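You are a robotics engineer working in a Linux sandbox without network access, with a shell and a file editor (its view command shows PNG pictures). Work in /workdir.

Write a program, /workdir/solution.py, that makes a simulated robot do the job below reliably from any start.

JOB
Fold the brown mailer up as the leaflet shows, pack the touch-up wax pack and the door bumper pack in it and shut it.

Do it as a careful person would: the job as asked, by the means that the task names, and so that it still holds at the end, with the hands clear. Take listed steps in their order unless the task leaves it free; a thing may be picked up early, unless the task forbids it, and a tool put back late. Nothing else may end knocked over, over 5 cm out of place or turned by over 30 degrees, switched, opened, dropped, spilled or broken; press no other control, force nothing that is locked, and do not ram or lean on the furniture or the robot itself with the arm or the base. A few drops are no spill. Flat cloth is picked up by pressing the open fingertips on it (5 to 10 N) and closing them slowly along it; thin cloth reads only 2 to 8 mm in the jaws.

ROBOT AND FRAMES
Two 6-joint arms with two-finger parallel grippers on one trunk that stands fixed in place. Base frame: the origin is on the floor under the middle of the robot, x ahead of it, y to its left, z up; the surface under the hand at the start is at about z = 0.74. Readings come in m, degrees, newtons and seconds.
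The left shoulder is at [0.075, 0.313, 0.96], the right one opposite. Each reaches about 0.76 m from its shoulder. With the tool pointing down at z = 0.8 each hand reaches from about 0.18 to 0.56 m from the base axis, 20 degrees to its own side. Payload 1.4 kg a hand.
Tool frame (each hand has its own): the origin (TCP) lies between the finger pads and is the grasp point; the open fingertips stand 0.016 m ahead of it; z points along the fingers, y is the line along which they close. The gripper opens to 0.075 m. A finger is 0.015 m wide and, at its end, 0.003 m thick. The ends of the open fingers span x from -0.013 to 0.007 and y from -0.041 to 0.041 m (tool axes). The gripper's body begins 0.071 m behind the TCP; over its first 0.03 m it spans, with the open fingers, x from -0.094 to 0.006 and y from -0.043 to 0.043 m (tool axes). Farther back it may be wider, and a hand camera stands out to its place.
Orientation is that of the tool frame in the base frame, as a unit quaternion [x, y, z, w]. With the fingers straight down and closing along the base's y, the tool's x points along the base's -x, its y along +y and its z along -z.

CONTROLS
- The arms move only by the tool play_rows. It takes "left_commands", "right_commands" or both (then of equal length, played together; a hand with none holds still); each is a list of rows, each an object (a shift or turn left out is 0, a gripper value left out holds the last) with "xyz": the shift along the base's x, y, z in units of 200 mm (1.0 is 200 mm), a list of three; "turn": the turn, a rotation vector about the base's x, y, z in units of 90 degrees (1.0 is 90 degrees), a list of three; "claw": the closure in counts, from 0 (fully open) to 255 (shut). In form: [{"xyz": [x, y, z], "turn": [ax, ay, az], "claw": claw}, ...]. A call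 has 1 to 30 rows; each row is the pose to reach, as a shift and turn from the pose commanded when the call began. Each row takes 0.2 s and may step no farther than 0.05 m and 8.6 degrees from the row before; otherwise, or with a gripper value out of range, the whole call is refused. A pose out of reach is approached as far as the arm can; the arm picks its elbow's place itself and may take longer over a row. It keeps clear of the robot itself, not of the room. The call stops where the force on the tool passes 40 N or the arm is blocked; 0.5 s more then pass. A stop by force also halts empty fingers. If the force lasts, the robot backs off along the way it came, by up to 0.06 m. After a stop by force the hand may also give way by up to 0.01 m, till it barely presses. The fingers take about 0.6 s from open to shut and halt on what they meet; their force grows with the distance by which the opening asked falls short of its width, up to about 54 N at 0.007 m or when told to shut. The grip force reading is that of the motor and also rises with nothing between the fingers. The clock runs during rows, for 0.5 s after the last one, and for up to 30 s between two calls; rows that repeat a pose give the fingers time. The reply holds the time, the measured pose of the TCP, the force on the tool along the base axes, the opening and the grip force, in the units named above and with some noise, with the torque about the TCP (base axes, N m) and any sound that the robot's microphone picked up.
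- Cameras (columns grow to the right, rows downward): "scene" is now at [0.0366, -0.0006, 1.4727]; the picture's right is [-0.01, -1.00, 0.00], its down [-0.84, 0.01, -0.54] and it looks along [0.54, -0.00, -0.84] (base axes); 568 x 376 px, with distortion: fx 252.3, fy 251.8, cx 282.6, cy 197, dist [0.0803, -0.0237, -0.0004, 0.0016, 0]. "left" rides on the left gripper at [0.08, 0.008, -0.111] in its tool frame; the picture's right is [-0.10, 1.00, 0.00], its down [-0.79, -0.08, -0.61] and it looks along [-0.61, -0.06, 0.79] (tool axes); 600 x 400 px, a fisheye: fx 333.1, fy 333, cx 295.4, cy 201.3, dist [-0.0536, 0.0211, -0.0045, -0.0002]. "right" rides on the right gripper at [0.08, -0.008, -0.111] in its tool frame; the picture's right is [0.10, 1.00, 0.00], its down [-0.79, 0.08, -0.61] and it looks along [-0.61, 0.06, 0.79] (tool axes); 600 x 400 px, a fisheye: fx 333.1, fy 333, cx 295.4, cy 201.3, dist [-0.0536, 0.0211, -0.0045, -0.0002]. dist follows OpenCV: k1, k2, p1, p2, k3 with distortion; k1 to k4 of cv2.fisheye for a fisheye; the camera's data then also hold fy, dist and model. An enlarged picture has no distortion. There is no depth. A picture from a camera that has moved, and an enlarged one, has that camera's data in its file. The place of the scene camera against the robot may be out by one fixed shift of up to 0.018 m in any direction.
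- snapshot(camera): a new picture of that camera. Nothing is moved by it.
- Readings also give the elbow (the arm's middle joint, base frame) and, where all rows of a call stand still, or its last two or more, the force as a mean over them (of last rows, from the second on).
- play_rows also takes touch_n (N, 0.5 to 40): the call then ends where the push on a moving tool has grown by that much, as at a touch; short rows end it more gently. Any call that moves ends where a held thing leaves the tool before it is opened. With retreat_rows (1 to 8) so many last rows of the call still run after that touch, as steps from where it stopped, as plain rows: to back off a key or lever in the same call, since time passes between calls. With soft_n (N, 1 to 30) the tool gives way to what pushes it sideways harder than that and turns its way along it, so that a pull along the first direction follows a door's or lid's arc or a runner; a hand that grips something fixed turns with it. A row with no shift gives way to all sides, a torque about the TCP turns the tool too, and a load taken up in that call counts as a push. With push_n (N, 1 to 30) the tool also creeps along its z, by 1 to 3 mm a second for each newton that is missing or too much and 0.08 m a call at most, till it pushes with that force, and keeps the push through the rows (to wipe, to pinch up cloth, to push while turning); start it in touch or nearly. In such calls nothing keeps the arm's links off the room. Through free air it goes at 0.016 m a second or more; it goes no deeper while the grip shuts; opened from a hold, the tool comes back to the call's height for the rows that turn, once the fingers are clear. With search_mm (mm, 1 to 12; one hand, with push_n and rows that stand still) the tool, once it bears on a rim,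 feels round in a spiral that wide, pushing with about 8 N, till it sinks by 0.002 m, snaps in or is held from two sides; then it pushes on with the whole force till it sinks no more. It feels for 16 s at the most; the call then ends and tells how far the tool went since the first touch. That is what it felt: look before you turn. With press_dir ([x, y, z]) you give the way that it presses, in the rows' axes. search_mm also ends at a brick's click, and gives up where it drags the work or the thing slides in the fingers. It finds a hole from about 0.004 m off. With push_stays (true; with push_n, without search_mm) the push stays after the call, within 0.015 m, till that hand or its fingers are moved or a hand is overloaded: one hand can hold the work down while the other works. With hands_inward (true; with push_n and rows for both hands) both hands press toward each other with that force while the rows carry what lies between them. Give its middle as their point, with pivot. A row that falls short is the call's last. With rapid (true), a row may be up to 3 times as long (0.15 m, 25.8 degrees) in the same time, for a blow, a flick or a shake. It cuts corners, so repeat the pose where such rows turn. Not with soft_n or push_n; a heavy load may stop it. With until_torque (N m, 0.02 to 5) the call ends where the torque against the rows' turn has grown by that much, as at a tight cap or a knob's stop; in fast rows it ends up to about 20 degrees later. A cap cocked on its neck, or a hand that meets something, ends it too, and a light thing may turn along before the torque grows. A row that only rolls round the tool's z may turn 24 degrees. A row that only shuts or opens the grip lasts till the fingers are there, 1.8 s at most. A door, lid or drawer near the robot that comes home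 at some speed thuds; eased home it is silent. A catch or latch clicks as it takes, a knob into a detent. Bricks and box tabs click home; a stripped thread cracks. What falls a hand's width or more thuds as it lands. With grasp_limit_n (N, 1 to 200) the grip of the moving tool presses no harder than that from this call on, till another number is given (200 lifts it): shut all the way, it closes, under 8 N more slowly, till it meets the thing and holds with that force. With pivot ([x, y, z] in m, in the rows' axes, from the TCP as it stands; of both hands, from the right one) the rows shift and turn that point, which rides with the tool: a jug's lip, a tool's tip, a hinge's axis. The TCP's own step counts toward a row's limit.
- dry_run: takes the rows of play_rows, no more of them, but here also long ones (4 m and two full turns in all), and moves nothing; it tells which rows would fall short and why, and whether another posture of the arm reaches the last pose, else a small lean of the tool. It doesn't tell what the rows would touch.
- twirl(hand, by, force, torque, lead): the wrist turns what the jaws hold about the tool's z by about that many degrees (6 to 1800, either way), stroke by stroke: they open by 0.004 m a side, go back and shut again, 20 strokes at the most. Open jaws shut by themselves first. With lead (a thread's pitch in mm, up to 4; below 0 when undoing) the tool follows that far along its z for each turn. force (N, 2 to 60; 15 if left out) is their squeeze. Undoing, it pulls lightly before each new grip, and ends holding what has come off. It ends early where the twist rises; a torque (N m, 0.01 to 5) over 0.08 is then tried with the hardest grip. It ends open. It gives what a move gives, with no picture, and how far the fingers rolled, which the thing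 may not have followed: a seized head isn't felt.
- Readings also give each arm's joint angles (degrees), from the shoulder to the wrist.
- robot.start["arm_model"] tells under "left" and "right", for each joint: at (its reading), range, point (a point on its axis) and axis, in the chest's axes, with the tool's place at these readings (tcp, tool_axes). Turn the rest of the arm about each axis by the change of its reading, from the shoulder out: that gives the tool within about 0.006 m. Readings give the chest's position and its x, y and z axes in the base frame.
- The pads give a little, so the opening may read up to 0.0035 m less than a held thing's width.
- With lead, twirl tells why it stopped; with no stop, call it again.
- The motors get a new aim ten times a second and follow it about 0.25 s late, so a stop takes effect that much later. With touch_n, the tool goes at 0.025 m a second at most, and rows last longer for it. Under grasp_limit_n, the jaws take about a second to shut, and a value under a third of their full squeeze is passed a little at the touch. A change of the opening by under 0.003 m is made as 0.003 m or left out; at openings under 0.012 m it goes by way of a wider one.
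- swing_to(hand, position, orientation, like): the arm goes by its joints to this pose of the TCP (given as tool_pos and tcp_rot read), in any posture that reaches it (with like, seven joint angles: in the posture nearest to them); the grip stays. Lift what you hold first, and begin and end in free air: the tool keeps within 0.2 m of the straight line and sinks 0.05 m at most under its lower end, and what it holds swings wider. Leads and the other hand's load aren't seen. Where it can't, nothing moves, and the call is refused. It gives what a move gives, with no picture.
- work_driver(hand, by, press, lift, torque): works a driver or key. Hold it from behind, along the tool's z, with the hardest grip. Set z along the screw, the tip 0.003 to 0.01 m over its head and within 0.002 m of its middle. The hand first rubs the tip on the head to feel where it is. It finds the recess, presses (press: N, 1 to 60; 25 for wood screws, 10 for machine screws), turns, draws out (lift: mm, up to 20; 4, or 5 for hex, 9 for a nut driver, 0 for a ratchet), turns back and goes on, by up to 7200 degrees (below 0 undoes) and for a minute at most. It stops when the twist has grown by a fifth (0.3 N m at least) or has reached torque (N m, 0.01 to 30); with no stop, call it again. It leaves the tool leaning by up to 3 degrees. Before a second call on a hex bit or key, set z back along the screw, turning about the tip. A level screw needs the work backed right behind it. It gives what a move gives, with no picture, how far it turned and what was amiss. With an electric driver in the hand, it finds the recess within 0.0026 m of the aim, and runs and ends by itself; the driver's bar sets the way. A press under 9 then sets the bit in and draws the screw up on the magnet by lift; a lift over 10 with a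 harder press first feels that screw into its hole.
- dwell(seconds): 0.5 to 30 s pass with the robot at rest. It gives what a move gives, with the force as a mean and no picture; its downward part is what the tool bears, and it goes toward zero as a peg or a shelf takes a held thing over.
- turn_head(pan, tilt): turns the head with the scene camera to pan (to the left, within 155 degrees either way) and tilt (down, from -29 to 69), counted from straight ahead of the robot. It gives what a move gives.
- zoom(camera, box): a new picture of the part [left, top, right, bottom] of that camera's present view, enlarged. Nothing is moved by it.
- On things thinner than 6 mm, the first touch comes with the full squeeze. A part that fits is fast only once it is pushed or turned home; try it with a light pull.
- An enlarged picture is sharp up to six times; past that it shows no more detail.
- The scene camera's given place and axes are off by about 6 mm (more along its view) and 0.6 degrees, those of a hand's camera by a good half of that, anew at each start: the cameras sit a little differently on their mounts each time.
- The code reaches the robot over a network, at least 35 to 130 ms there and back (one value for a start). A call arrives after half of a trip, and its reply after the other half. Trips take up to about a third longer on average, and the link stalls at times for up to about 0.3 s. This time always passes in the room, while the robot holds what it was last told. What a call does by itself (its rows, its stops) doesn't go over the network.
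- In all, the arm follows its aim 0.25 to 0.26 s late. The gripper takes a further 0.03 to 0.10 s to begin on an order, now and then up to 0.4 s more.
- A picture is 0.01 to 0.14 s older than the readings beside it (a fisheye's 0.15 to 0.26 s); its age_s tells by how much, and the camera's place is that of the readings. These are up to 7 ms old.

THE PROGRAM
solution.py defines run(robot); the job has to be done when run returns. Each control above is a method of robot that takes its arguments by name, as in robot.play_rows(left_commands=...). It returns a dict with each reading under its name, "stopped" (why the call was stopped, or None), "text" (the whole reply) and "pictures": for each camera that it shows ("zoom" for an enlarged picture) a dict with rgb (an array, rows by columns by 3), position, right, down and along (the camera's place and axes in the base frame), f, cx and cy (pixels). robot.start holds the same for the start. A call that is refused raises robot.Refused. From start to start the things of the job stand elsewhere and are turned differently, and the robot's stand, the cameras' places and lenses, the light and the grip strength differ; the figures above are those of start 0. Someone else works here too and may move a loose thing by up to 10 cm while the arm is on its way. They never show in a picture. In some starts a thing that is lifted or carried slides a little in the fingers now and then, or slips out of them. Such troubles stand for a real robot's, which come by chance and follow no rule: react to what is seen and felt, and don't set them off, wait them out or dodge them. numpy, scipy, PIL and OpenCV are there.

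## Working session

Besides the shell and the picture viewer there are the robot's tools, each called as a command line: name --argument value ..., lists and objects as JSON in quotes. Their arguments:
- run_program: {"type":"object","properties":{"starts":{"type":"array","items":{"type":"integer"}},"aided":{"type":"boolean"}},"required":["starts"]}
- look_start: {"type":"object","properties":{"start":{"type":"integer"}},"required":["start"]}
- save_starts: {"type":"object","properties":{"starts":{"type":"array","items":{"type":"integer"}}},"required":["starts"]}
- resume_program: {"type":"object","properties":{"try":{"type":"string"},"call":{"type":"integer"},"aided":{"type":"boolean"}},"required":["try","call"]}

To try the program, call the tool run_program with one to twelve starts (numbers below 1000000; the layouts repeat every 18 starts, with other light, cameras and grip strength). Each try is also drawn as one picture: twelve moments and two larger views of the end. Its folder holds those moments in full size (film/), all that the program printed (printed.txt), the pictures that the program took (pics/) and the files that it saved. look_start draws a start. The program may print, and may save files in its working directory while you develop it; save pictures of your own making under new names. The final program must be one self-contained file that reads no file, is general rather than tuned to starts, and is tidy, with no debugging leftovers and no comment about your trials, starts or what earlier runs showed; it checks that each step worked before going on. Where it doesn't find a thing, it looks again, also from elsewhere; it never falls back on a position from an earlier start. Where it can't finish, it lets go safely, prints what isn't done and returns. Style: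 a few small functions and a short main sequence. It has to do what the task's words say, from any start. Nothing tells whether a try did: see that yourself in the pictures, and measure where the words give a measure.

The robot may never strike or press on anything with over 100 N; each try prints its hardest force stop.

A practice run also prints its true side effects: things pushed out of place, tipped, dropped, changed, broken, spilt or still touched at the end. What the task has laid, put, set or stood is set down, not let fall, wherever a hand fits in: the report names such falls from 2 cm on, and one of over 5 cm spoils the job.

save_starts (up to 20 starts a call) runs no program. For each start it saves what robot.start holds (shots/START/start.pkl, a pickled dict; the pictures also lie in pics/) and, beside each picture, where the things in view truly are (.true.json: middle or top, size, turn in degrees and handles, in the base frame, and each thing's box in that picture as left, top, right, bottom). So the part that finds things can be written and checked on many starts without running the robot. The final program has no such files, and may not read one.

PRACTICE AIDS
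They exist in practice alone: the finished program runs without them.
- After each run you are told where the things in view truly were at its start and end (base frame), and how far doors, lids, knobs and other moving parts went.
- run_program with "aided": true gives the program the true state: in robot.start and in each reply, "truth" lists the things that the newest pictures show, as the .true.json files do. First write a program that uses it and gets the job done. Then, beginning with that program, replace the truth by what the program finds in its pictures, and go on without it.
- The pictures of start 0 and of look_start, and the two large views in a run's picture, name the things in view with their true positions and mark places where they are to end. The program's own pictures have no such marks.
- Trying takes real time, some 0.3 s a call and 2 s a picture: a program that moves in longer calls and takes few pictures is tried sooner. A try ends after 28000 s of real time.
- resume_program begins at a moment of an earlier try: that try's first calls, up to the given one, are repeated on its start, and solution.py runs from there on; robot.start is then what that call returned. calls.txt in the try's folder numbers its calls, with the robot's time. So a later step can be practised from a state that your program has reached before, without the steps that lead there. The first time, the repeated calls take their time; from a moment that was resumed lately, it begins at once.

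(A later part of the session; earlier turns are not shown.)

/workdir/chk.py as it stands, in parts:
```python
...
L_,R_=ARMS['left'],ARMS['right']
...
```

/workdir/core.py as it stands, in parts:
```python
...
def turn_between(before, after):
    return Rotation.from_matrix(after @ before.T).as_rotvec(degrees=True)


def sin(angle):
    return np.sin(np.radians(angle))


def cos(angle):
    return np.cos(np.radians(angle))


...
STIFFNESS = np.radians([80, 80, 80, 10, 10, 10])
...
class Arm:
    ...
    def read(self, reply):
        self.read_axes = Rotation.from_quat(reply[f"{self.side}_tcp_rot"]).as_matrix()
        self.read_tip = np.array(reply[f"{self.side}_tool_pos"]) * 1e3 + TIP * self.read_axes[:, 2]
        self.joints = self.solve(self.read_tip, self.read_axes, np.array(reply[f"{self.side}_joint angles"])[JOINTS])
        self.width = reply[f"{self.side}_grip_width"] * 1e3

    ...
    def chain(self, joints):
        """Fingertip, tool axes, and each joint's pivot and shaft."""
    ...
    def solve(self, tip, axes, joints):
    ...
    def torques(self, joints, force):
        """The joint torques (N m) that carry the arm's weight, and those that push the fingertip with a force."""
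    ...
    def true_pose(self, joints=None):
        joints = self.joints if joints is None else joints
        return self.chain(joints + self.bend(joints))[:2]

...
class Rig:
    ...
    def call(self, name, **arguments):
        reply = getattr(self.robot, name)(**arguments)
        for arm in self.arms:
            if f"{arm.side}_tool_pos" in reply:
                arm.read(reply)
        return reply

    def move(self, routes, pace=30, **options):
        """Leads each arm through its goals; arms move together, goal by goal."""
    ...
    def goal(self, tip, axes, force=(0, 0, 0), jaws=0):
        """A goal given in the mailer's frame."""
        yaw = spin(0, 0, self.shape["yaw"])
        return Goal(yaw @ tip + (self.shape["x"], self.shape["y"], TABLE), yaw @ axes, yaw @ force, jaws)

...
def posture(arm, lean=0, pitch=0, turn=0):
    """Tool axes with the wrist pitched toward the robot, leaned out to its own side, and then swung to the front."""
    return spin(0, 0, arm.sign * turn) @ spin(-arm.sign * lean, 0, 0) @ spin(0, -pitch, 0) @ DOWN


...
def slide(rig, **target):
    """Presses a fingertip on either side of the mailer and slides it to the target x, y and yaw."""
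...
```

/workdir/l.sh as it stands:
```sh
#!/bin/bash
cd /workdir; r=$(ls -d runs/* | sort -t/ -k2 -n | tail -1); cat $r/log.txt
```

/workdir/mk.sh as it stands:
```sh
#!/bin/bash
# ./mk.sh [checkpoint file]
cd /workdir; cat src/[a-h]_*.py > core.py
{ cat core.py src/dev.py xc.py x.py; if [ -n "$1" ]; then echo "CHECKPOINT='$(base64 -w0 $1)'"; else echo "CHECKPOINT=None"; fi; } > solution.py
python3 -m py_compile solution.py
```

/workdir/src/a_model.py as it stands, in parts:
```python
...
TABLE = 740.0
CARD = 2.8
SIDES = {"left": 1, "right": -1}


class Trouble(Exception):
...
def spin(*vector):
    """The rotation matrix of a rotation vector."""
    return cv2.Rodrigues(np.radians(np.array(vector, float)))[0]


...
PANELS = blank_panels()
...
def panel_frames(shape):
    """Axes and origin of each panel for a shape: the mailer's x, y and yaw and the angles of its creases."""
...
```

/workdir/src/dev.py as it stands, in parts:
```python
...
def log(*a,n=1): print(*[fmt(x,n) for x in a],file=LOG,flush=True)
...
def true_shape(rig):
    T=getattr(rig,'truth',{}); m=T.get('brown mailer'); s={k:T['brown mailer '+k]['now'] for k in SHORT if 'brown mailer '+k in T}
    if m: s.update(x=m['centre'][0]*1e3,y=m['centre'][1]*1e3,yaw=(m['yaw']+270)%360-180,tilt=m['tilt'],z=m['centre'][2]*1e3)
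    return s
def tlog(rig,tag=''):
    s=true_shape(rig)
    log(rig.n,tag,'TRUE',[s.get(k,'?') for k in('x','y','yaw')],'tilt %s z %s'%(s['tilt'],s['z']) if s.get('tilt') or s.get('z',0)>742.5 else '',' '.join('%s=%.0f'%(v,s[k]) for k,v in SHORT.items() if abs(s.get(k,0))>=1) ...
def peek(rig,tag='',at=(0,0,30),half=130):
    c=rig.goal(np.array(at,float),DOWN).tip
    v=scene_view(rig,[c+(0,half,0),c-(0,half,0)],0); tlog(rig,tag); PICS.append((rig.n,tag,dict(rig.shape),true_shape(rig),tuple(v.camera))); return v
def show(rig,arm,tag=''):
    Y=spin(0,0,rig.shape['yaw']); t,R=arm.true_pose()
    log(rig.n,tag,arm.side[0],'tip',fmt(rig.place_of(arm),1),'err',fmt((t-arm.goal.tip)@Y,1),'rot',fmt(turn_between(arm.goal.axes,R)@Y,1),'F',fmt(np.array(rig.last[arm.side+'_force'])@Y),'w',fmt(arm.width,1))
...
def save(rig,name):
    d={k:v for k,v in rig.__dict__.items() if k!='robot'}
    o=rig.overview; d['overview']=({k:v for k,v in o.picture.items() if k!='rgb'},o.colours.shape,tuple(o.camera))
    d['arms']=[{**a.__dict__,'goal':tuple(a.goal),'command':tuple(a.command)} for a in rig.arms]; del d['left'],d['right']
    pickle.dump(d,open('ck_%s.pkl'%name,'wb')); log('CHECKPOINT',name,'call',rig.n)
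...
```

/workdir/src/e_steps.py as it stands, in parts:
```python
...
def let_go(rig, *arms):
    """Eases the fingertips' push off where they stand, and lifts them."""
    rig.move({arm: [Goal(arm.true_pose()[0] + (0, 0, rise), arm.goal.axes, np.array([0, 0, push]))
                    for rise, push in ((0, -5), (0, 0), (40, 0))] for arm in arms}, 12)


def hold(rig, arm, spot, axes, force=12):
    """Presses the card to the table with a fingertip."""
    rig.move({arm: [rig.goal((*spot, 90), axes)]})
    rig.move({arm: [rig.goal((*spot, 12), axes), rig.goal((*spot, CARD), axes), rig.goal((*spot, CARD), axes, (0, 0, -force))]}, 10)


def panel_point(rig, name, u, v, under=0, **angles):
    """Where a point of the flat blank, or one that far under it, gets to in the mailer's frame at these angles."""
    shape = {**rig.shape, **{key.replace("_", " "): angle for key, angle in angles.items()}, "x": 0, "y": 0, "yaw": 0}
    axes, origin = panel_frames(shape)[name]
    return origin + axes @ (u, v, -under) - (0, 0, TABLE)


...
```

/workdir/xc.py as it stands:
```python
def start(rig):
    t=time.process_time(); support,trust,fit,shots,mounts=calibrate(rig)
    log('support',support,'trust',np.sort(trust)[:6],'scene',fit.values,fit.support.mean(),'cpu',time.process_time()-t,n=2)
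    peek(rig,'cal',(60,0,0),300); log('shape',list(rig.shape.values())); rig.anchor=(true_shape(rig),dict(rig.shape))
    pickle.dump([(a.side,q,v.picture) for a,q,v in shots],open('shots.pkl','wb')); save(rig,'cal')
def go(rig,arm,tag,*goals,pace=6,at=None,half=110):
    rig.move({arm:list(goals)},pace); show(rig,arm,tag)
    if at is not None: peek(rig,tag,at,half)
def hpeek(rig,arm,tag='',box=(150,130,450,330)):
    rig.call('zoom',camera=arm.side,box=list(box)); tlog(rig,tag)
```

```bash
cd /workdir
python3 - <<'EOF'
s=open('src/e_steps.py').read()
a=s.index('def panel_point')
s=s[:a]+'''def on_flap(rig, name, angle, reach, along, behind=0):
    """In the mailer's frame: the point so far from a flap's crease, along it and behind it, with the flap at an angle."""
    _, hinge, outward, _ = PANELS[name]
    axes, origin = panel_frames({**rig.shape, name: angle, "x": 0, "y": 0, "yaw": 0})[name]
    return origin + axes @ (hinge + reach * outward + along * abs(outward[[1, 0, 2]]) - behind * UP) - TABLE * UP


def pad_goal(rig, point, axes, toward, force=(0, 0, 0), jaws=40):
    """A goal that puts one finger's end at a point, with the other finger toward the given side of it."""
    return rig.goal(point + axes[:, 1] * np.sign(axes[:, 1] @ toward) * jaws / 2, axes, force, jaws)


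def pry(rig, arm, name, width, along, axes, force):
    """Sets a finger's pad on the table against a flat flap's edge and lifts that edge by friction to 60 degrees."""
    inward, edge = -PANELS[name].outward, on_flap(rig, name, 0, width, along, CARD / 2)

    def pad(point, push=(0, 0, 0)):
        return pad_goal(rig, point, axes, inward, push)
    rig.move({arm: [pad(edge - 8 * inward + 70 * UP)]})
    rig.move({arm: [pad(edge - 8 * inward + 10 * UP), pad(edge - 8 * inward, -3 * UP),
                    pad(edge, force * inward - 3 * UP)]}, 6)
    miss = (arm.true_pose()[0] - arm.goal.tip) @ spin(0, 0, rig.shape["yaw"])
    log('pry', name, 'miss', miss)
    miss = (miss @ inward) * inward + miss[2] * UP
    for arc in ((4, 1), (10, 1), (20, 1), (30, 0.9)), ((45, 0.6), (60, 0.4)):
        rig.move({arm: [pad(on_flap(rig, name, angle, width, along, CARD / 2) + share * miss, share * force * inward)
                        for angle, share in arc]}, 4)
        show(rig, arm, 'pry'); peek(rig, 'pry', edge, 110)
'''
open('src/e_steps.py','w').write(s)
s=open('src/a_model.py').read()
s=s.replace('SIDES = {"left": 1, "right": -1}\n','SIDES = {"left": 1, "right": -1}\nUP = np.array([0, 0, 1.0])\n')
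open('src/a_model.py','w').write(s)
EOF
cat > x.py <<'EOF'
def experiment(rig):
    L,R=rig.arms; at=(110,-80,30); G=rig.goal
    hold(rig,L,(170,50),posture(L,20,25,0),18); show(rig,L,'hold')
    ax=posture(R,12,25); W='right lid wing'
    pry(rig,R,W,53.4,188,ax,4.5)
    rig.call('dwell',seconds=2)
    go(rig,R,'off',pad_goal(rig,np.array([188,-140,35]),ax,(0,1,0)),pad_goal(rig,np.array([188,-150,60]),ax,(0,1,0)),G((165,-160,60),posture(R,50,10,20)),pace=15,at=at)
    let_go(rig,L); hold(rig,L,(0,50),posture(L,0,15,-90),15); save(rig,'wing')
    go(rig,R,'under',G((160,-140,8),posture(R,50,0,25)),G((150,-96,5),posture(R,50,0,25)),G((148,-92,5),posture(R,50,0,25)),pace=6,at=at)
    def wall(a,r,v,under,*p): return G(on_flap(rig,'back wall',a,r,v,under),posture(R,*p))
    go(rig,R,'a20',wall(10,90,-89,0,50,0,25),wall(20,90,-87,2,52,0,25),pace=4,at=at)
    go(rig,R,'a45',wall(32,88,-82,5,55,0,22),wall(45,85,-75,7,55,0,15),pace=5,at=at)
    go(rig,R,'a70',wall(58,80,-72,8,55,0,8),wall(70,75,-70,8,55,0,0),at=at)
    go(rig,R,'a85',wall(78,62,-70,9,55,0,0),wall(85,52,-70,8,55,0,0),at=at); save(rig,'a85')
EOF
./mk.sh runs/013_start11/ck_slid.pkl
```

```text
(no output)
```

resume_program --try "013_start11" --call 70 --aided true

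```text
start 11: the program ran to its end; ended at 138 s after 24 calls; force stops 0; side effects: care box is still touched; picture: runs/021_start11/film.png
truly, at the start (base frame, m): brown mailer middle [0.404, -0.057, 0.741], turned -54.0 degrees; touch-up wax pack middle [0.473, 0.249, 0.749], turned 162.0 degrees; brown mailer inside top [0.407, -0.055, 0.743], turned -54.0 degrees; door bumper pack middle [0.513, -0.408, 0.749], turned 157.0 degrees; black bar pull middle [0.531, 0.65, 0.825], turned -95.0 degrees; cabinet hinge carton middle [0.37, 0.73, 0.832], turned 180.0 degrees; brown mailer right front ear middle [0.402, -0.201, 0.741], turned to -0.0 degrees (shut 90.0, open 0.0); brown mailer left lid wing middle [0.482, 0.131, 0.741], turned to 0.0 degrees (shut 90.0, open 0.0); brown mailer left inner wall middle [0.289, 0.099, 0.741], turned to 0.0 degrees (shut 90.0, open 0.0)
truly, at the end (base frame, m): brown mailer middle [0.402, 0.01, 0.741], turned -85.0 degrees; touch-up wax pack middle [0.473, 0.249, 0.749], turned 162.0 degrees; brown mailer inside top [0.406, 0.01, 0.743], turned -85.0 degrees; door bumper pack middle [0.513, -0.408, 0.749], turned 157.0 degrees; brown mailer right back ear middle [0.498, -0.097, 0.742], turned to 0.0 degrees (shut 90.0, open 0.0); brown mailer left outer wall middle [0.392, 0.135, 0.742], turned to 0.0 degrees (shut 90.0, open 0.0); brown mailer right outer wall middle [0.412, -0.115, 0.742], turned to 0.0 degrees (shut 90.0, open 0.0); brown mailer back wall middle [0.49, 0.017, 0.741], turned to -0.0 degrees (shut 90.0, open 0.0); brown mailer left back ear middle [0.479, 0.132, 0.742], turned to 0.1 degrees (shut 90.0, open 0.0); brown mailer left wall top middle [0.389, 0.169, 0.742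], turned to -0.1 degrees (shut 90.0, open 0.0); brown mailer front wall middle [0.315, 0.003, 0.742], turned to 0.0 degrees (shut 90.0, open 0.0); brown mailer left front ear middle [0.306, 0.117, 0.742], turned to 0.0 degrees (shut 90.0, open 0.0); brown mailer right wall top middle [0.415, -0.149, 0.742], turned to -0.0 degrees (shut 90.0, open 0.0); brown mailer right lid wing middle [0.585, -0.081, 0.741], turned to 0.0 degrees (shut 90.0, open 0.0); brown mailer right inner wall middle [0.418, -0.183, 0.742], turned to 0.0 degrees (shut 90.0, open 0.0); brown mailer left inner wall middle [0.386, 0.203, 0.742], turned to 0.1 degrees (shut 90.0, open 0.0)
truly, parts that move: brown mailer right front ear turns from 90 (shut) to 0 (open) degrees: -0 at the start, -0 to -0 on the way, 0 at the end; brown mailer left lid wing turns from 90 (shut) to 0 (open) degrees: 0 at the start, 0 to 0.1 on the way, 0.1 at the end; brown mailer left inner wall turns from 90 (shut) to 0 (open) degrees: 0 at the start, 0 to 0.1 on the way, 0.1 at the end; brown mailer right inner wall turns from 90 (shut) to 0 (open) degrees: 0 at the start, 0 to 0 on the way, 0 at the end; brown mailer right wall top turns from 90 (shut) to 0 (open) degrees: -0 at the start, -0 to -0 on the way, -0 at the end; brown mailer left wall top turns from 90 (shut) to 0 (open) degrees: -0.1 at the start, -0.1 to -0.1 on the way, -0.1 at the end; brown mailer left front ear turns from 90 (shut) to 0 (open) degrees: 0 at the start, 0 to 0 on the way, 0 at the end; brown mailer right outer wall turns from 90 (shut) to 0 (open) degrees: -0 at the start, -0 to -0 on the way, 0 at the end
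```

```bash
cd /workdir; ./l.sh; python3 tools.py last 4 450 1:
```

```text
72 hold l tip 164.6 54.8 -0.7 err -5.4 4.8 -3.5 rot 1.1 0.9 0.3 F 0 1 20 w 0.0
pry right lid wing miss -6.7 5.4 1.2
75 pry r tip 182.5 -109.1 19.4 err -5.5 -4.2 -12.7 rot -0.6 1.5 0.2 F 1 -5 -3 w 40.5
76 pry TRUE 402 9 4  rw=12
77 pry r tip 185.8 -76.5 49.1 err -2.2 12.0 -2.5 rot 1.6 0.1 0.8 F -2 -2 -1 w 40.1
78 pry TRUE 402 9 4  
80 off r tip 163.6 -159.8 56.2 err -1.4 0.2 -3.8 rot -0.2 0.4 -0.2 F -1 0 2 w 0.0
81 off TRUE 402 9 4  
CHECKPOINT wing call 84
85 under r tip 152.4 -95.0 5.9 err 4.4 -3.0 0.9 rot 0.1 -0.5 -0.6 F 4 -1 -1 w 0.0
86 under TRUE 402 10 5  
87 a20 r tip 139.9 -87.9 24.6 err -1.9 -0.9 -5.7 rot -0.3 0.6 -0.2 F 5 2 -3 w 0.0
88 a20 TRUE 402 10 5  
89 a45 r tip 122.2 -75.9 55.6 err 0.6 -0.9 -0.9 rot -0.1 0.1 -0.1 F -2 1 -0 w 0.0
90 a45 TRUE 402 10 5  
91 a70 r tip 90.3 -70.2 69.6 err 0.5 -0.2 0.4 rot -0.4 -0.3 -0.2 F -6 0 1 w 0.0
92 a70 TRUE 402 10 5  
93 a85 r tip 68.0 -71.3 47.3 err -1.1 -1.3 -5.2 rot -0.5 0.5 0.0 F 5 -0 -2 w 0.0
94 a85 TRUE 402 10 5  
CHECKPOINT a85 call 94
runs/021_start11 8
```

View /workdir/tmp/a.png

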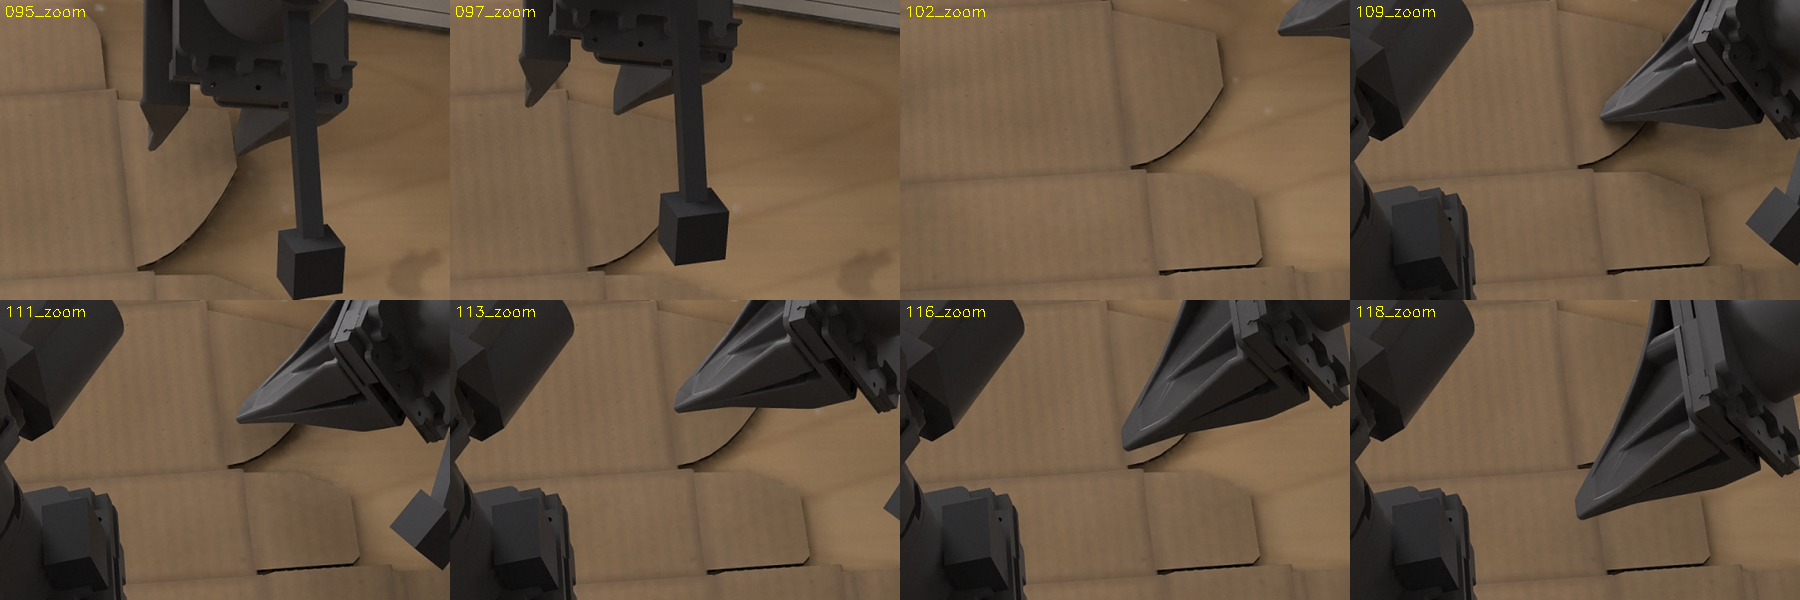

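```bash
cd /workdir; python3 - <<'EOF'
s=open('src/e_steps.py').read()
a=s.index('    for arc in ((4, 1)')
s=s[:a]+'''    for arc in ((4, 1, 0), (15, 1, 0.3)), ((30, 1, 0),), ((45, 0.7, 0),), ((70, 0.3, 0),):
        rig.move({arm: [pad(on_flap(rig, name, angle, width, along, CARD / 2) + push * miss, force * (push * inward + lift * UP))
                        for angle, push, lift in arc]}, 4)
        show(rig, arm, 'pry'); peek(rig, 'pry', edge, 110)
'''
open('src/e_steps.py','w').write(s)
EOF
sed -i 's/pry(rig,R,W,53.4,188,ax,4.5)/pry(rig,R,W,53.4,190,ax,7.5)/; s/hold(rig,L,(170,50),posture(L,20,25,0),18)/hold(rig,L,(185,50),posture(L,20,25,0),20)/' x.py; ./mk.sh runs/013_start11/ck_slid.pkl
```

```text
(no output)
```

resume_program --try "013_start11" --call 70 --aided true

```text
start 11: the program ran to its end; ended at 97 s after 2 calls; force stops 0; side effects: care box lid is still touched; picture: runs/022_start11/film.png
truly, at the start (base frame, m): brown mailer middle [0.404, -0.057, 0.741], turned -54.0 degrees; touch-up wax pack middle [0.473, 0.249, 0.749], turned 162.0 degrees; brown mailer inside top [0.407, -0.055, 0.743], turned -54.0 degrees; door bumper pack middle [0.513, -0.408, 0.749], turned 157.0 degrees; black bar pull middle [0.531, 0.65, 0.825], turned -95.0 degrees; cabinet hinge carton middle [0.37, 0.73, 0.832], turned 180.0 degrees; brown mailer right front ear middle [0.402, -0.201, 0.741], turned to -0.0 degrees (shut 90.0, open 0.0); brown mailer left lid wing middle [0.482, 0.131, 0.741], turned to 0.0 degrees (shut 90.0, open 0.0); brown mailer left inner wall middle [0.289, 0.099, 0.741], turned to 0.0 degrees (shut 90.0, open 0.0)
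truly, at the end (base frame, m): brown mailer middle [0.404, 0.009, 0.742], turned -86.0 degrees; touch-up wax pack middle [0.473, 0.249, 0.749], turned 162.0 degrees; brown mailer inside top [0.408, 0.009, 0.743], turned -86.0 degrees; door bumper pack middle [0.513, -0.408, 0.749], turned 157.0 degrees; brown mailer left lid wing middle [0.571, 0.126, 0.742], turned to 0.1 degrees (shut 90.0, open 0.0); brown mailer lid middle [0.578, 0.021, 0.741], turned to 0.0 degrees (shut 90.0, open 0.0); brown mailer tuck flap middle [0.66, 0.027, 0.742], turned to 0.0 degrees (shut 90.0, open 0.0); brown mailer back wall middle [0.492, 0.015, 0.742], turned to -0.0 degrees (shut 90.0, open 0.0); brown mailer left back ear middle [0.482, 0.13, 0.742], turned to 0.0 degrees (shut 90.0, open 0.0); brown mailer right lid wing middle [0.585, -0.084, 0.742], turned to 0.0 degrees (shut 90.0, open 0.0); brown mailer left outer wall middle [0.395, 0.134, 0.742], turned to 0.0 degrees (shut 90.0, open 0.0); brown mailer right back ear middle [0.498, -0.1, 0.742], turned to 0.0 degrees (shut 90.0, open 0.0); brown mailer left wall top middle [0.393, 0.168, 0.742], turned to -0.1 degrees (shut 90.0, open 0.0); brown mailer left inner wall middle [0.39, 0.203, 0.742], turned to 0.1 degrees (shut 90.0, open 0.0); brown mailer right outer wall middle [0.412, -0.116, 0.742], turned to 0.0 degrees (shut 90.0, open 0.0); brown mailer left front ear middle [0.309, 0.118, 0.742], turned to 0.0 degrees (shut 90.0, open 0.0)
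truly, parts that move: brown mailer right front ear turns from 90 (shut) to 0 (open) degrees: -0 at the start, -0 to -0 on the way, 0 at the end; brown mailer left lid wing turns from 90 (shut) to 0 (open) degrees: 0 at the start, 0 to 0.1 on the way, 0.1 at the end; brown mailer left inner wall turns from 90 (shut) to 0 (open) degrees: 0 at the start, 0 to 0.1 on the way, 0.1 at the end; brown mailer right inner wall turns from 90 (shut) to 0 (open) degrees: 0 at the start, 0 to 0 on the way, 0 at the end; brown mailer right wall top turns from 90 (shut) to 0 (open) degrees: -0 at the start, -0 to -0 on the way, -0 at the end; brown mailer left wall top turns from 90 (shut) to 0 (open) degrees: -0.1 at the start, -0.1 to -0.1 on the way, -0.1 at the end; brown mailer left front ear turns from 90 (shut) to 0 (open) degrees: 0 at the start, 0 to 0 on the way, 0 at the end; brown mailer right outer wall turns from 90 (shut) to 0 (open) degrees: -0 at the start, -0 to -0 on the way, 0 at the end
```

```bash
cd /workdir; ./l.sh; python3 tools.py last 5 360 1:
```

```text
72 play_rows stopped in row 13 (left hand): the arm was blocked (hand on something outside); the commanded pose is now the measured one ['stops so far: 1', 'stopped in row 13 (left hand): the arm was blocked (hand on something outside); the commanded pose is now the measured one']
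(rig,L,(185,50),posture(L,20,25,0),20); show(rig,L,'hold')
    ~~~~^^^^^^^^^^^^^^^^^^^^^^^^^^^^^^^^^^^^^^
  File "solution.py", line 696, in hold
    rig.move({arm: [rig.goal((*spot, 12), axes), rig.goal((*spot, CARD), axes), rig.goal((*spot, CARD), axes, (0, 0, -force))]}, 10)
    ~~~~~~~~^^^^^^^^^^^^^^^^^^^^^^^^^^^^^^^^^^^^^^^^^^^^^^^^^^^^^^^^^^^^^^^^^^^^^^^^^^^^^^^^^^^^^^^^^^^^^^^^^^^^^^^^^^^^^^^^^^^^^^^^
  File "solution.py", line 452, in move
    raise Trouble(f"a move was cut short ({reply['stopped'] or 'out of reach'})")
<run_path>.Trouble: a move was cut short (stopped in row 13 (left hand): the arm was blocked (hand on something outside); the commanded pose is now the measured one)

runs/022_start11 0Traceback (most recent call last):
  File "/workdir/tools.py", line 34, in <module>
    print(run,len(fs)); sheet(fs,'tmp/a.png',cols,w)
                        ~~~~~^^^^^^^^^^^^^^^^^^^^^^^
  File "/workdir/tools.py", line 26, in sheet
    cv2.imwrite(out,np.vstack([np.hstack(ims[k:k+cols]) for k in range(0,len(ims),cols)]))
                    ~~~~~~~~~^^^^^^^^^^^^^^^^^^^^^^^^^^^^^^^^^^^^^^^^^^^^^^^^^^^^^^^^^^^^
    return _nx.concatenate(arrs, 0, dtype=dtype, casting=casting)
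           ~~~~~~~~~~~~~~~^^^^^^^^^^^^^^^^^^^^^^^^^^^^^^^^^^^^^^^
ValueError: need at least one array to concatenate
```

View /workdir/tmp/a.png

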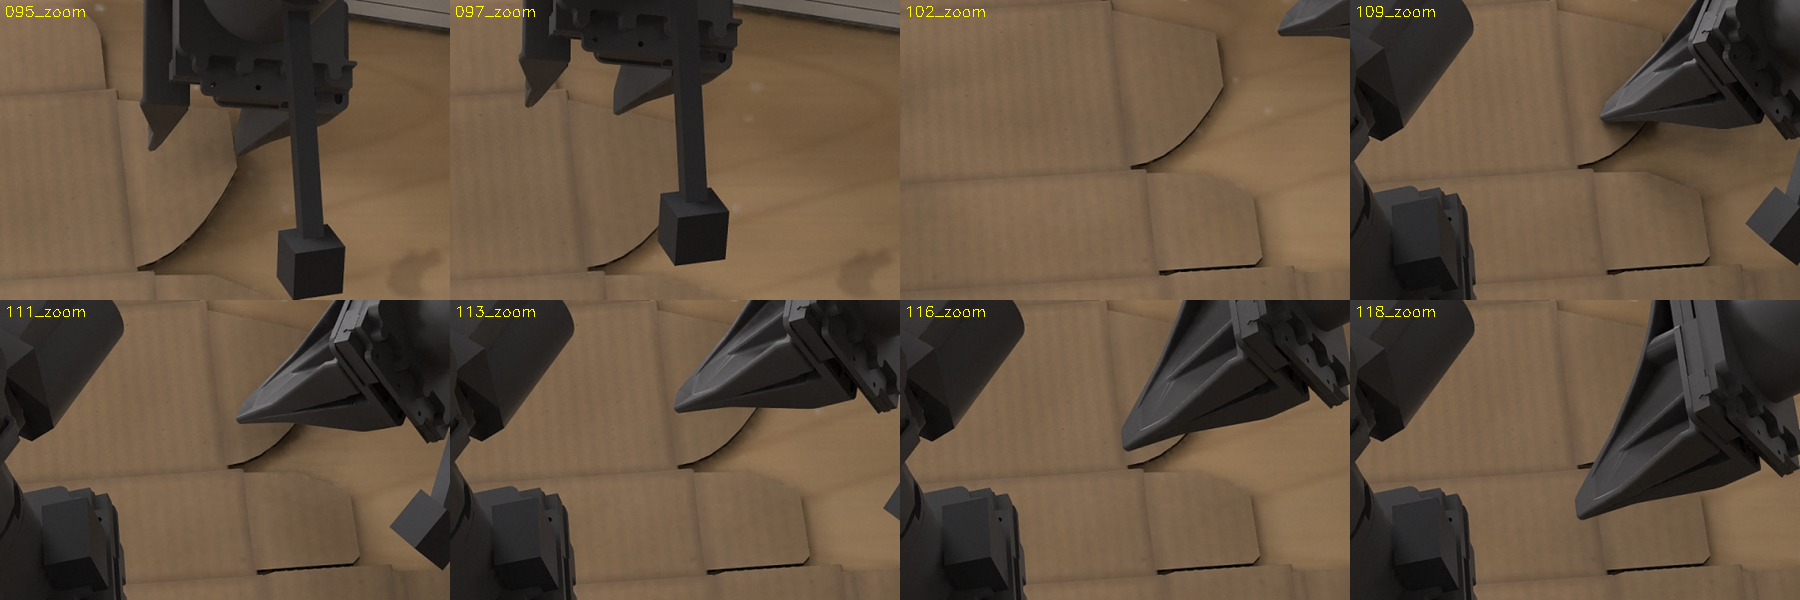

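```bash
cd /workdir; sed -i "s/^    print(run,len(fs)); sheet/    import os; os.path.exists('tmp\/a.png') and os.remove('tmp\/a.png')\n    print(run,len(fs)); fs and sheet/" tools.py
cat > d2.py <<'EOF'
from chk import *
def dev(tag,arm,p,R,F):
    p=np.array(p,float)+(0,0,TABLE); q=arm.solve(p,R,arm.home); dq=arm.torques(q,np.array(F,float))[1]/STIFFNESS
    t,RR=arm.chain(q+dq)[:2]; print(tag,'q',q.round(),'dq',dq.round(1),'dev',(t-p).round(),'|%.0f|'%np.linalg.norm(t-p),'rot %.1f'%np.linalg.norm(turn_between(R,RR)))
dev('ok',L_,(562,52,0),posture(L_,20,25),(0,0,-18))
dev('blocked',L_,(577,52,0),posture(L_,20,25),(0,0,-20))
dev('floor',L_,(392,50,0),posture(L_,0,15,-90),(0,0,-20))
dev('floor',L_,(392,50,0),posture(L_,10,0,0),(0,0,-20))
dev('lid',L_,(555,50,0),posture(L_,10,15,0),(0,0,-20))
dev('lid',L_,(555,80,0),posture(L_,0,10,0),(0,0,-20))
dev('pry',R_,(582,-115,0),posture(R_,12,25),(0,7.5,0))
dev('pry',R_,(392,-215,0),posture(R_,12,0),(0,7.5,0))
dev('pryF',R_,(285,-50,0),posture(R_,-12,20,-90),(7.5,0,0))
EOF
python3 d2.py
```

```text
ok q [22. 58. 76. 16. 82. 28.] dq [ 0.   6.9  4.1  9.9  4.  -1.6] dev [-91.  51. -89.] |137| rot 21.1
blocked q [21. 61. 69. 19. 82. 28.] dq [ 0.   7.9  4.6 10.9  4.5 -1.7] dev [-103.   56. -101.] |154| rot 23.7
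floor q [ 36.  43.  98.  30.  78. -53.] dq [ 0.   5.7  3.1  1.6  0.4 -0. ] dev [-43.  34. -46.] |71| rot 10.4
floor q [30. 49. 89. 37. 81. 31.] dq [ 0.   5.6  2.8 -1.8  5.6 -0.9] dev [-22.  34. -50.] |64| rot 8.7
lid q [24. 70. 47. 46. 87. 26.] dq [ 0.   7.6  4.1  4.6  3.  -0.9] dev [-69.  42. -85.] |117| rot 16.6
lid q [23. 84. 28. 72. 94. 23.] dq [ 0.   6.5  2.7 -6.7  0.5  0.5] dev [ -79.   36. -111.] |141| rot 15.8
pry q [17. 59. 71. 23. 87. 20.] dq [ 2.8 -0.3 -0.6 -3.1 -7.3  1.8] dev [-3. 53. 16.] |56| rot 9.5
pry q [  7.  40. 106.  33.  78.   7.] dq [ 1.8 -0.1 -0.3 -1.4 -7.6  1.8] dev [ 2. 36.  8.] |37| rot 7.7
pryF q [ 51.  24. 136.  -3.  86. -40.] dq [-1.3 -0.7 -1.6 -6.8  5.9 -1.8] dev [49. 15. 24.] |57| rot 11.3
```

```bash
cd /workdir
cat > x.py <<'EOF'
def experiment(rig):
    L,R=rig.arms; at=(110,-80,30); G=rig.goal
    s=slide(rig,x=368,y=0,yaw=0); log('slid',s,list(rig.shape.values())); tlog(rig); save(rig,'slid')
    hold(rig,L,(175,55),posture(L,10,15,0),17); show(rig,L,'hold')
    ax=posture(R,12,20); W='right lid wing'
    pry(rig,R,W,53.4,190,ax,7)
    rig.call('dwell',seconds=2)
    go(rig,R,'off',pad_goal(rig,np.array([188,-140,35]),ax,(0,1,0)),pad_goal(rig,np.array([188,-150,60]),ax,(0,1,0)),G((165,-160,60),posture(R,50,10,20)),pace=15,at=at)
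    let_go(rig,L); hold(rig,L,(0,50),posture(L,0,15,-90),15); save(rig,'wing')
    if true_shape(rig)[W]<10: return
    go(rig,R,'under',G((160,-140,8),posture(R,50,0,25)),G((150,-96,5),posture(R,50,0,25)),G((148,-92,5),posture(R,50,0,25)),pace=6,at=at)
    def wall(a,r,v,under,*p): return G(on_flap(rig,'back wall',a,r,v,under),posture(R,*p))
    go(rig,R,'a20',wall(10,90,-89,0,50,0,25),wall(20,90,-87,2,52,0,25),pace=4,at=at)
    go(rig,R,'a45',wall(32,88,-82,5,55,0,22),wall(45,85,-75,7,55,0,15),pace=5,at=at)
    go(rig,R,'a70',wall(58,80,-72,8,55,0,8),wall(70,75,-70,8,55,0,0),at=at)
    go(rig,R,'a85',wall(78,62,-70,9,55,0,0),wall(85,52,-70,8,55,0,0),at=at); save(rig,'a85')
EOF
./mk.sh runs/013_start11/ck_slid.pkl
```

```text
(no output)
```

resume_program --try "013_start11" --call 70 --aided true

```text
start 11: the program ran to its end; ended at 140 s after 23 calls; force stops 0; side effects: care box is still touched; picture: runs/023_start11/film.png
truly, at the start (base frame, m): brown mailer middle [0.404, -0.057, 0.741], turned -54.0 degrees; touch-up wax pack middle [0.473, 0.249, 0.749], turned 162.0 degrees; brown mailer inside top [0.407, -0.055, 0.743], turned -54.0 degrees; door bumper pack middle [0.513, -0.408, 0.749], turned 157.0 degrees; black bar pull middle [0.531, 0.65, 0.825], turned -95.0 degrees; cabinet hinge carton middle [0.37, 0.73, 0.832], turned 180.0 degrees; brown mailer right front ear middle [0.402, -0.201, 0.741], turned to -0.0 degrees (shut 90.0, open 0.0); brown mailer left lid wing middle [0.482, 0.131, 0.741], turned to 0.0 degrees (shut 90.0, open 0.0); brown mailer left inner wall middle [0.289, 0.099, 0.741], turned to 0.0 degrees (shut 90.0, open 0.0)
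truly, at the end (base frame, m): brown mailer middle [0.386, 0.009, 0.741], turned -87.0 degrees; touch-up wax pack middle [0.473, 0.249, 0.749], turned 162.0 degrees; brown mailer inside top [0.39, 0.009, 0.743], turned -87.0 degrees; door bumper pack middle [0.513, -0.408, 0.749], turned 157.0 degrees; brown mailer left outer wall middle [0.379, 0.134, 0.742], turned to 0.0 degrees (shut 90.0, open 0.0); brown mailer right lid wing middle [0.567, -0.086, 0.745], turned to 8.1 degrees (shut 90.0, open 0.0); brown mailer left wall top middle [0.377, 0.169, 0.742], turned to -0.0 degrees (shut 90.0, open 0.0); brown mailer left back ear middle [0.466, 0.129, 0.742], turned to 0.0 degrees (shut 90.0, open 0.0); brown mailer left front ear middle [0.293, 0.119, 0.742], turned to 0.0 degrees (shut 90.0, open 0.0); brown mailer front wall middle [0.299, 0.004, 0.742], turned to 0.0 degrees (shut 90.0, open 0.0); brown mailer back wall middle [0.474, 0.014, 0.742], turned to 0.0 degrees (shut 90.0, open 0.0); brown mailer right back ear middle [0.479, -0.101, 0.742], turned to 0.0 degrees (shut 90.0, open 0.0); brown mailer left inner wall middle [0.375, 0.203, 0.742], turned to 0.0 degrees (shut 90.0, open 0.0); brown mailer right wall top middle [0.395, -0.15, 0.742], turned to -0.0 degrees (shut 90.0, open 0.0); brown mailer right inner wall middle [0.397, -0.185, 0.742], turned to 0.0 degrees (shut 90.0, open 0.0); brown mailer right outer wall middle [0.393, -0.116, 0.742], turned to 0.0 degrees (shut 90.0, open 0.0)
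truly, parts that move: brown mailer right front ear turns from 90 (shut) to 0 (open) degrees: -0 at the start, -0 to -0 on the way, 0 at the end; brown mailer left lid wing turns from 90 (shut) to 0 (open) degrees: 0 at the start, 0 to 0.1 on the way, 0.1 at the end; brown mailer left inner wall turns from 90 (shut) to 0 (open) degrees: 0 at the start, 0 to 0.1 on the way, 0 at the end; brown mailer right inner wall turns from 90 (shut) to 0 (open) degrees: 0 at the start, 0 to 0 on the way, 0 at the end; brown mailer right wall top turns from 90 (shut) to 0 (open) degrees: -0 at the start, -0 to -0 on the way, -0 at the end; brown mailer left wall top turns from 90 (shut) to 0 (open) degrees: -0.1 at the start, -0.1 to -0 on the way, -0 at the end; brown mailer left front ear turns from 90 (shut) to 0 (open) degrees: 0 at the start, 0 to 0 on the way, 0 at the end; brown mailer right outer wall turns from 90 (shut) to 0 (open) degrees: -0 at the start, -0 to -0 on the way, 0 at the end
```

```bash
cd /workdir; ./l.sh; python3 tools.py last 5 360 2:
```

```text
72 slid l tip -0.4 196.7 4.3 err -0.4 1.7 1.5 rot 0.5 -0.2 -0.0 F 8 -1 7 w 0.0
72 slid r tip -7.1 -195.9 4.0 err -7.1 -0.9 1.2 rot 0.0 1.7 -0.3 F 7 0 8 w 0.0
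slid 0.4 374.2 -1.3 0.1
75  TRUE 385 11 3  
CHECKPOINT slid call 75
77 hold l tip 171.5 56.9 -0.3 err -3.5 1.9 -3.1 rot 0.8 0.5 0.1 F 3 0 18 w 0.0
pry right lid wing miss -6.2 6.9 1.4
80 pry r tip 187.3 -106.5 20.5 err -2.7 1.3 1.0 rot -0.2 0.6 0.2 F -3 -9 -3 w 40.7
81 pry TRUE 386 10 3  rw=13
82 pry r tip 188.5 -102.0 32.2 err -1.5 0.8 -0.3 rot -0.2 0.4 0.3 F 8 -5 -1 w 40.7
83 pry TRUE 386 9 3  rw=27
84 pry r tip 187.6 -60.5 52.1 err -2.4 36.1 8.7 rot 4.6 -0.8 2.6 F 4 2 -2 w 40.1
85 pry TRUE 386 9 3  rw=8
86 pry r tip 190.3 -65.2 61.1 err 0.3 15.1 5.4 rot 2.3 -0.7 1.0 F -6 -3 0 w 40.1
87 pry TRUE 386 9 3  rw=8
89 off r tip 163.7 -160.2 53.7 err -1.3 -0.2 -6.3 rot -0.3 0.6 -0.1 F 3 0 0 w 0.0
90 off TRUE 386 9 3  rw=8
CHECKPOINT wing call 93
runs/023_start11 5
```

View /workdir/tmp/a.png

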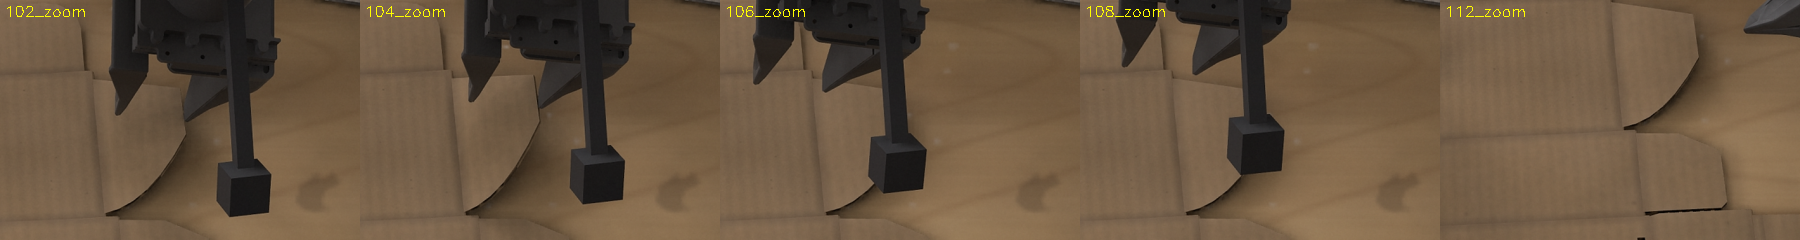

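```bash
cd /workdir
python3 - <<'EOF'
s=open('src/e_steps.py').read()
a=s.index('def pry(')
s=s[:a]+'''def pry(rig, arm, name, width, along, axes, force):
    """Presses a finger's pad against a flat flap's edge, lifts it by friction and holds it till it stays ajar."""
    inward, edge = -PANELS[name].outward, on_flap(rig, name, 0, width, along, CARD / 2)

    def pad(point, push=(0, 0, 0)):
        return pad_goal(rig, point, axes, inward, push)

    def lifted(angle):
        radial, rising = cos(angle) * inward - sin(angle) * UP, sin(angle) * inward + cos(angle) * UP
        return pad(on_flap(rig, name, angle, width, along, CARD / 2) + (miss @ inward) * radial + miss[2] * rising,
                   force * (radial + min(0.4, angle / 40) * rising))
    rig.move({arm: [pad(edge - 8 * inward + 70 * UP)]})
    rig.move({arm: [pad(edge - 8 * inward + 10 * UP), pad(edge - 8 * inward, -3 * UP),
                    pad(edge, force * inward - 3 * UP)]}, 6)
    miss = (arm.true_pose()[0] - arm.goal.tip) @ spin(0, 0, rig.shape["yaw"])
    log('pry', name, 'miss', miss)
    for arc in (3, 10, 18), (27, 36):
        rig.move({arm: [*map(lifted, arc)]}, 4)
        show(rig, arm, 'pry'); peek(rig, 'pry', edge, 110)
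    rig.call("dwell", seconds=4); show(rig, arm, 'pry'); peek(rig, 'pry', edge, 110)
    rig.move({arm: [pad(edge + 20 * UP), pad(edge - 14 * inward + 15 * UP)]}, 8)
'''
open('src/e_steps.py','w').write(s)
EOF
cat > x.py <<'EOF'
def experiment(rig):
    L,R=rig.arms; at=(110,-80,30); G=rig.goal
    hold(rig,L,(175,55),posture(L,10,15,0),17); show(rig,L,'hold')
    ax=posture(R,10,20); W='right lid wing'
    pry(rig,R,W,53.4,190,ax,7)
    go(rig,R,'off',G((170,-165,40),posture(R,50,10,20)),pace=15,at=at)
    let_go(rig,L); hold(rig,L,(0,50),posture(L,0,15,-90),15); save(rig,'wing')
    if true_shape(rig)[W]<7: return
    go(rig,R,'under',G((170,-150,8),posture(R,50,0,25)),G((168,-145,0),posture(R,50,0,25),(0,0,-1.5)),G((150,-96,0),posture(R,50,0,25),(0,1,-1.5)),G((148,-92,3),posture(R,50,0,25)),pace=6,at=at)
    def wall(a,r,v,under,*p): return G(on_flap(rig,'back wall',a,r,v,under),posture(R,*p))
    go(rig,R,'a20',wall(10,90,-89,0,50,0,25),wall(20,90,-87,2,52,0,25),pace=4,at=at)
    go(rig,R,'a45',wall(32,88,-82,5,55,0,22),wall(45,85,-75,7,55,0,15),pace=5,at=at)
    go(rig,R,'a70',wall(58,80,-72,8,55,0,8),wall(70,75,-70,8,55,0,0),at=at)
    go(rig,R,'a85',wall(78,62,-70,9,55,0,0),wall(85,52,-70,8,55,0,0),at=at); save(rig,'a85')
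EOF
./mk.sh runs/023_start11/ck_slid.pkl
```

```text
(no output)
```

resume_program --try "023_start11" --call 75 --aided true

```text
start 11: the program ran to its end; ended at 139 s after 16 calls; force stops 0; side effects: care box is still touched; picture: runs/024_start11/film.png
truly, at the start (base frame, m): brown mailer middle [0.404, -0.057, 0.741], turned -54.0 degrees; touch-up wax pack middle [0.473, 0.249, 0.749], turned 162.0 degrees; brown mailer inside top [0.407, -0.055, 0.743], turned -54.0 degrees; door bumper pack middle [0.513, -0.408, 0.749], turned 157.0 degrees; black bar pull middle [0.531, 0.65, 0.825], turned -95.0 degrees; cabinet hinge carton middle [0.37, 0.73, 0.832], turned 180.0 degrees; brown mailer right front ear middle [0.402, -0.201, 0.741], turned to -0.0 degrees (shut 90.0, open 0.0); brown mailer left lid wing middle [0.482, 0.131, 0.741], turned to 0.0 degrees (shut 90.0, open 0.0); brown mailer left inner wall middle [0.289, 0.099, 0.741], turned to 0.0 degrees (shut 90.0, open 0.0)
truly, at the end (base frame, m): brown mailer middle [0.385, 0.01, 0.741], turned -87.0 degrees; touch-up wax pack middle [0.473, 0.249, 0.749], turned 162.0 degrees; brown mailer inside top [0.389, 0.01, 0.743], turned -87.0 degrees; door bumper pack middle [0.513, -0.408, 0.749], turned 157.0 degrees; brown mailer left outer wall middle [0.379, 0.135, 0.742], turned to 0.0 degrees (shut 90.0, open 0.0); brown mailer right lid wing middle [0.565, -0.086, 0.744], turned to 5.1 degrees (shut 90.0, open 0.0); brown mailer right back ear middle [0.477, -0.1, 0.742], turned to 0.0 degrees (shut 90.0, open 0.0); brown mailer back wall middle [0.473, 0.015, 0.742], turned to 0.0 degrees (shut 90.0, open 0.0); brown mailer left wall top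 middle [0.377, 0.17, 0.742], turned to -0.0 degrees (shut 90.0, open 0.0); brown mailer front wall middle [0.297, 0.006, 0.742], turned to 0.0 degrees (shut 90.0, open 0.0); brown mailer left back ear middle [0.466, 0.129, 0.742], turned to 0.0 degrees (shut 90.0, open 0.0); brown mailer left front ear middle [0.293, 0.121, 0.742], turned to 0.0 degrees (shut 90.0, open 0.0); brown mailer left inner wall middle [0.376, 0.204, 0.742], turned to 0.0 degrees (shut 90.0, open 0.0); brown mailer right wall top middle [0.393, -0.149, 0.742], turned to -0.0 degrees (shut 90.0, open 0.0); brown mailer right inner wall middle [0.394, -0.184, 0.742], turned to 0.0 degrees (shut 90.0, open 0.0); brown mailer right outer wall middle [0.391, -0.115, 0.742], turned to 0.0 degrees (shut 90.0, open 0.0)
truly, parts that move: brown mailer right front ear turns from 90 (shut) to 0 (open) degrees: -0 at the start, -0 to -0 on the way, 0 at the end; brown mailer left lid wing turns from 90 (shut) to 0 (open) degrees: 0 at the start, 0 to 0.1 on the way, 0.1 at the end; brown mailer left inner wall turns from 90 (shut) to 0 (open) degrees: 0 at the start, 0 to 0.1 on the way, 0 at the end; brown mailer right inner wall turns from 90 (shut) to 0 (open) degrees: 0 at the start, 0 to 0 on the way, 0 at the end; brown mailer right wall top turns from 90 (shut) to 0 (open) degrees: -0 at the start, -0 to -0 on the way, -0 at the end; brown mailer left wall top turns from 90 (shut) to 0 (open) degrees: -0.1 at the start, -0.1 to -0 on the way, -0 at the end; brown mailer left front ear turns from 90 (shut) to 0 (open) degrees: 0 at the start, 0 to 0 on the way, 0 at the end; brown mailer right outer wall turns from 90 (shut) to 0 (open) degrees: -0 at the start, -0 to -0 on the way, 0 at the end
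```

```bash
cd /workdir; ./l.sh; python3 tools.py last 5 360 1:
```

```text
77 hold l tip 171.9 57.9 -0.5 err -3.1 2.9 -3.3 rot 0.9 0.4 0.1 F -1 1 18 w 0.0
pry right lid wing miss -5.3 7.3 1.2
80 pry r tip 186.1 -107.4 12.0 err -3.9 -0.9 -6.9 rot -0.3 0.9 0.1 F -0 -9 -3 w 40.7
81 pry TRUE 385 10 3  rw=5
82 pry r tip 186.9 -105.0 22.5 err -3.1 -5.0 -9.2 rot -1.0 1.0 -0.1 F 7 -7 -1 w 40.7
83 pry TRUE 385 10 3  rw=17
84 pry r tip 186.8 -104.8 22.7 err -3.2 -4.8 -9.0 rot -1.1 1.1 -0.1 F 4 -8 -1 w 40.7
85 pry TRUE 385 10 3  rw=17
87 off r tip 167.4 -164.5 32.1 err -2.6 0.5 -7.9 rot -0.3 1.0 -0.1 F -1 2 0 w 0.0
88 off TRUE 385 10 3  rw=5
CHECKPOINT wing call 91
runs/024_start11 4
```

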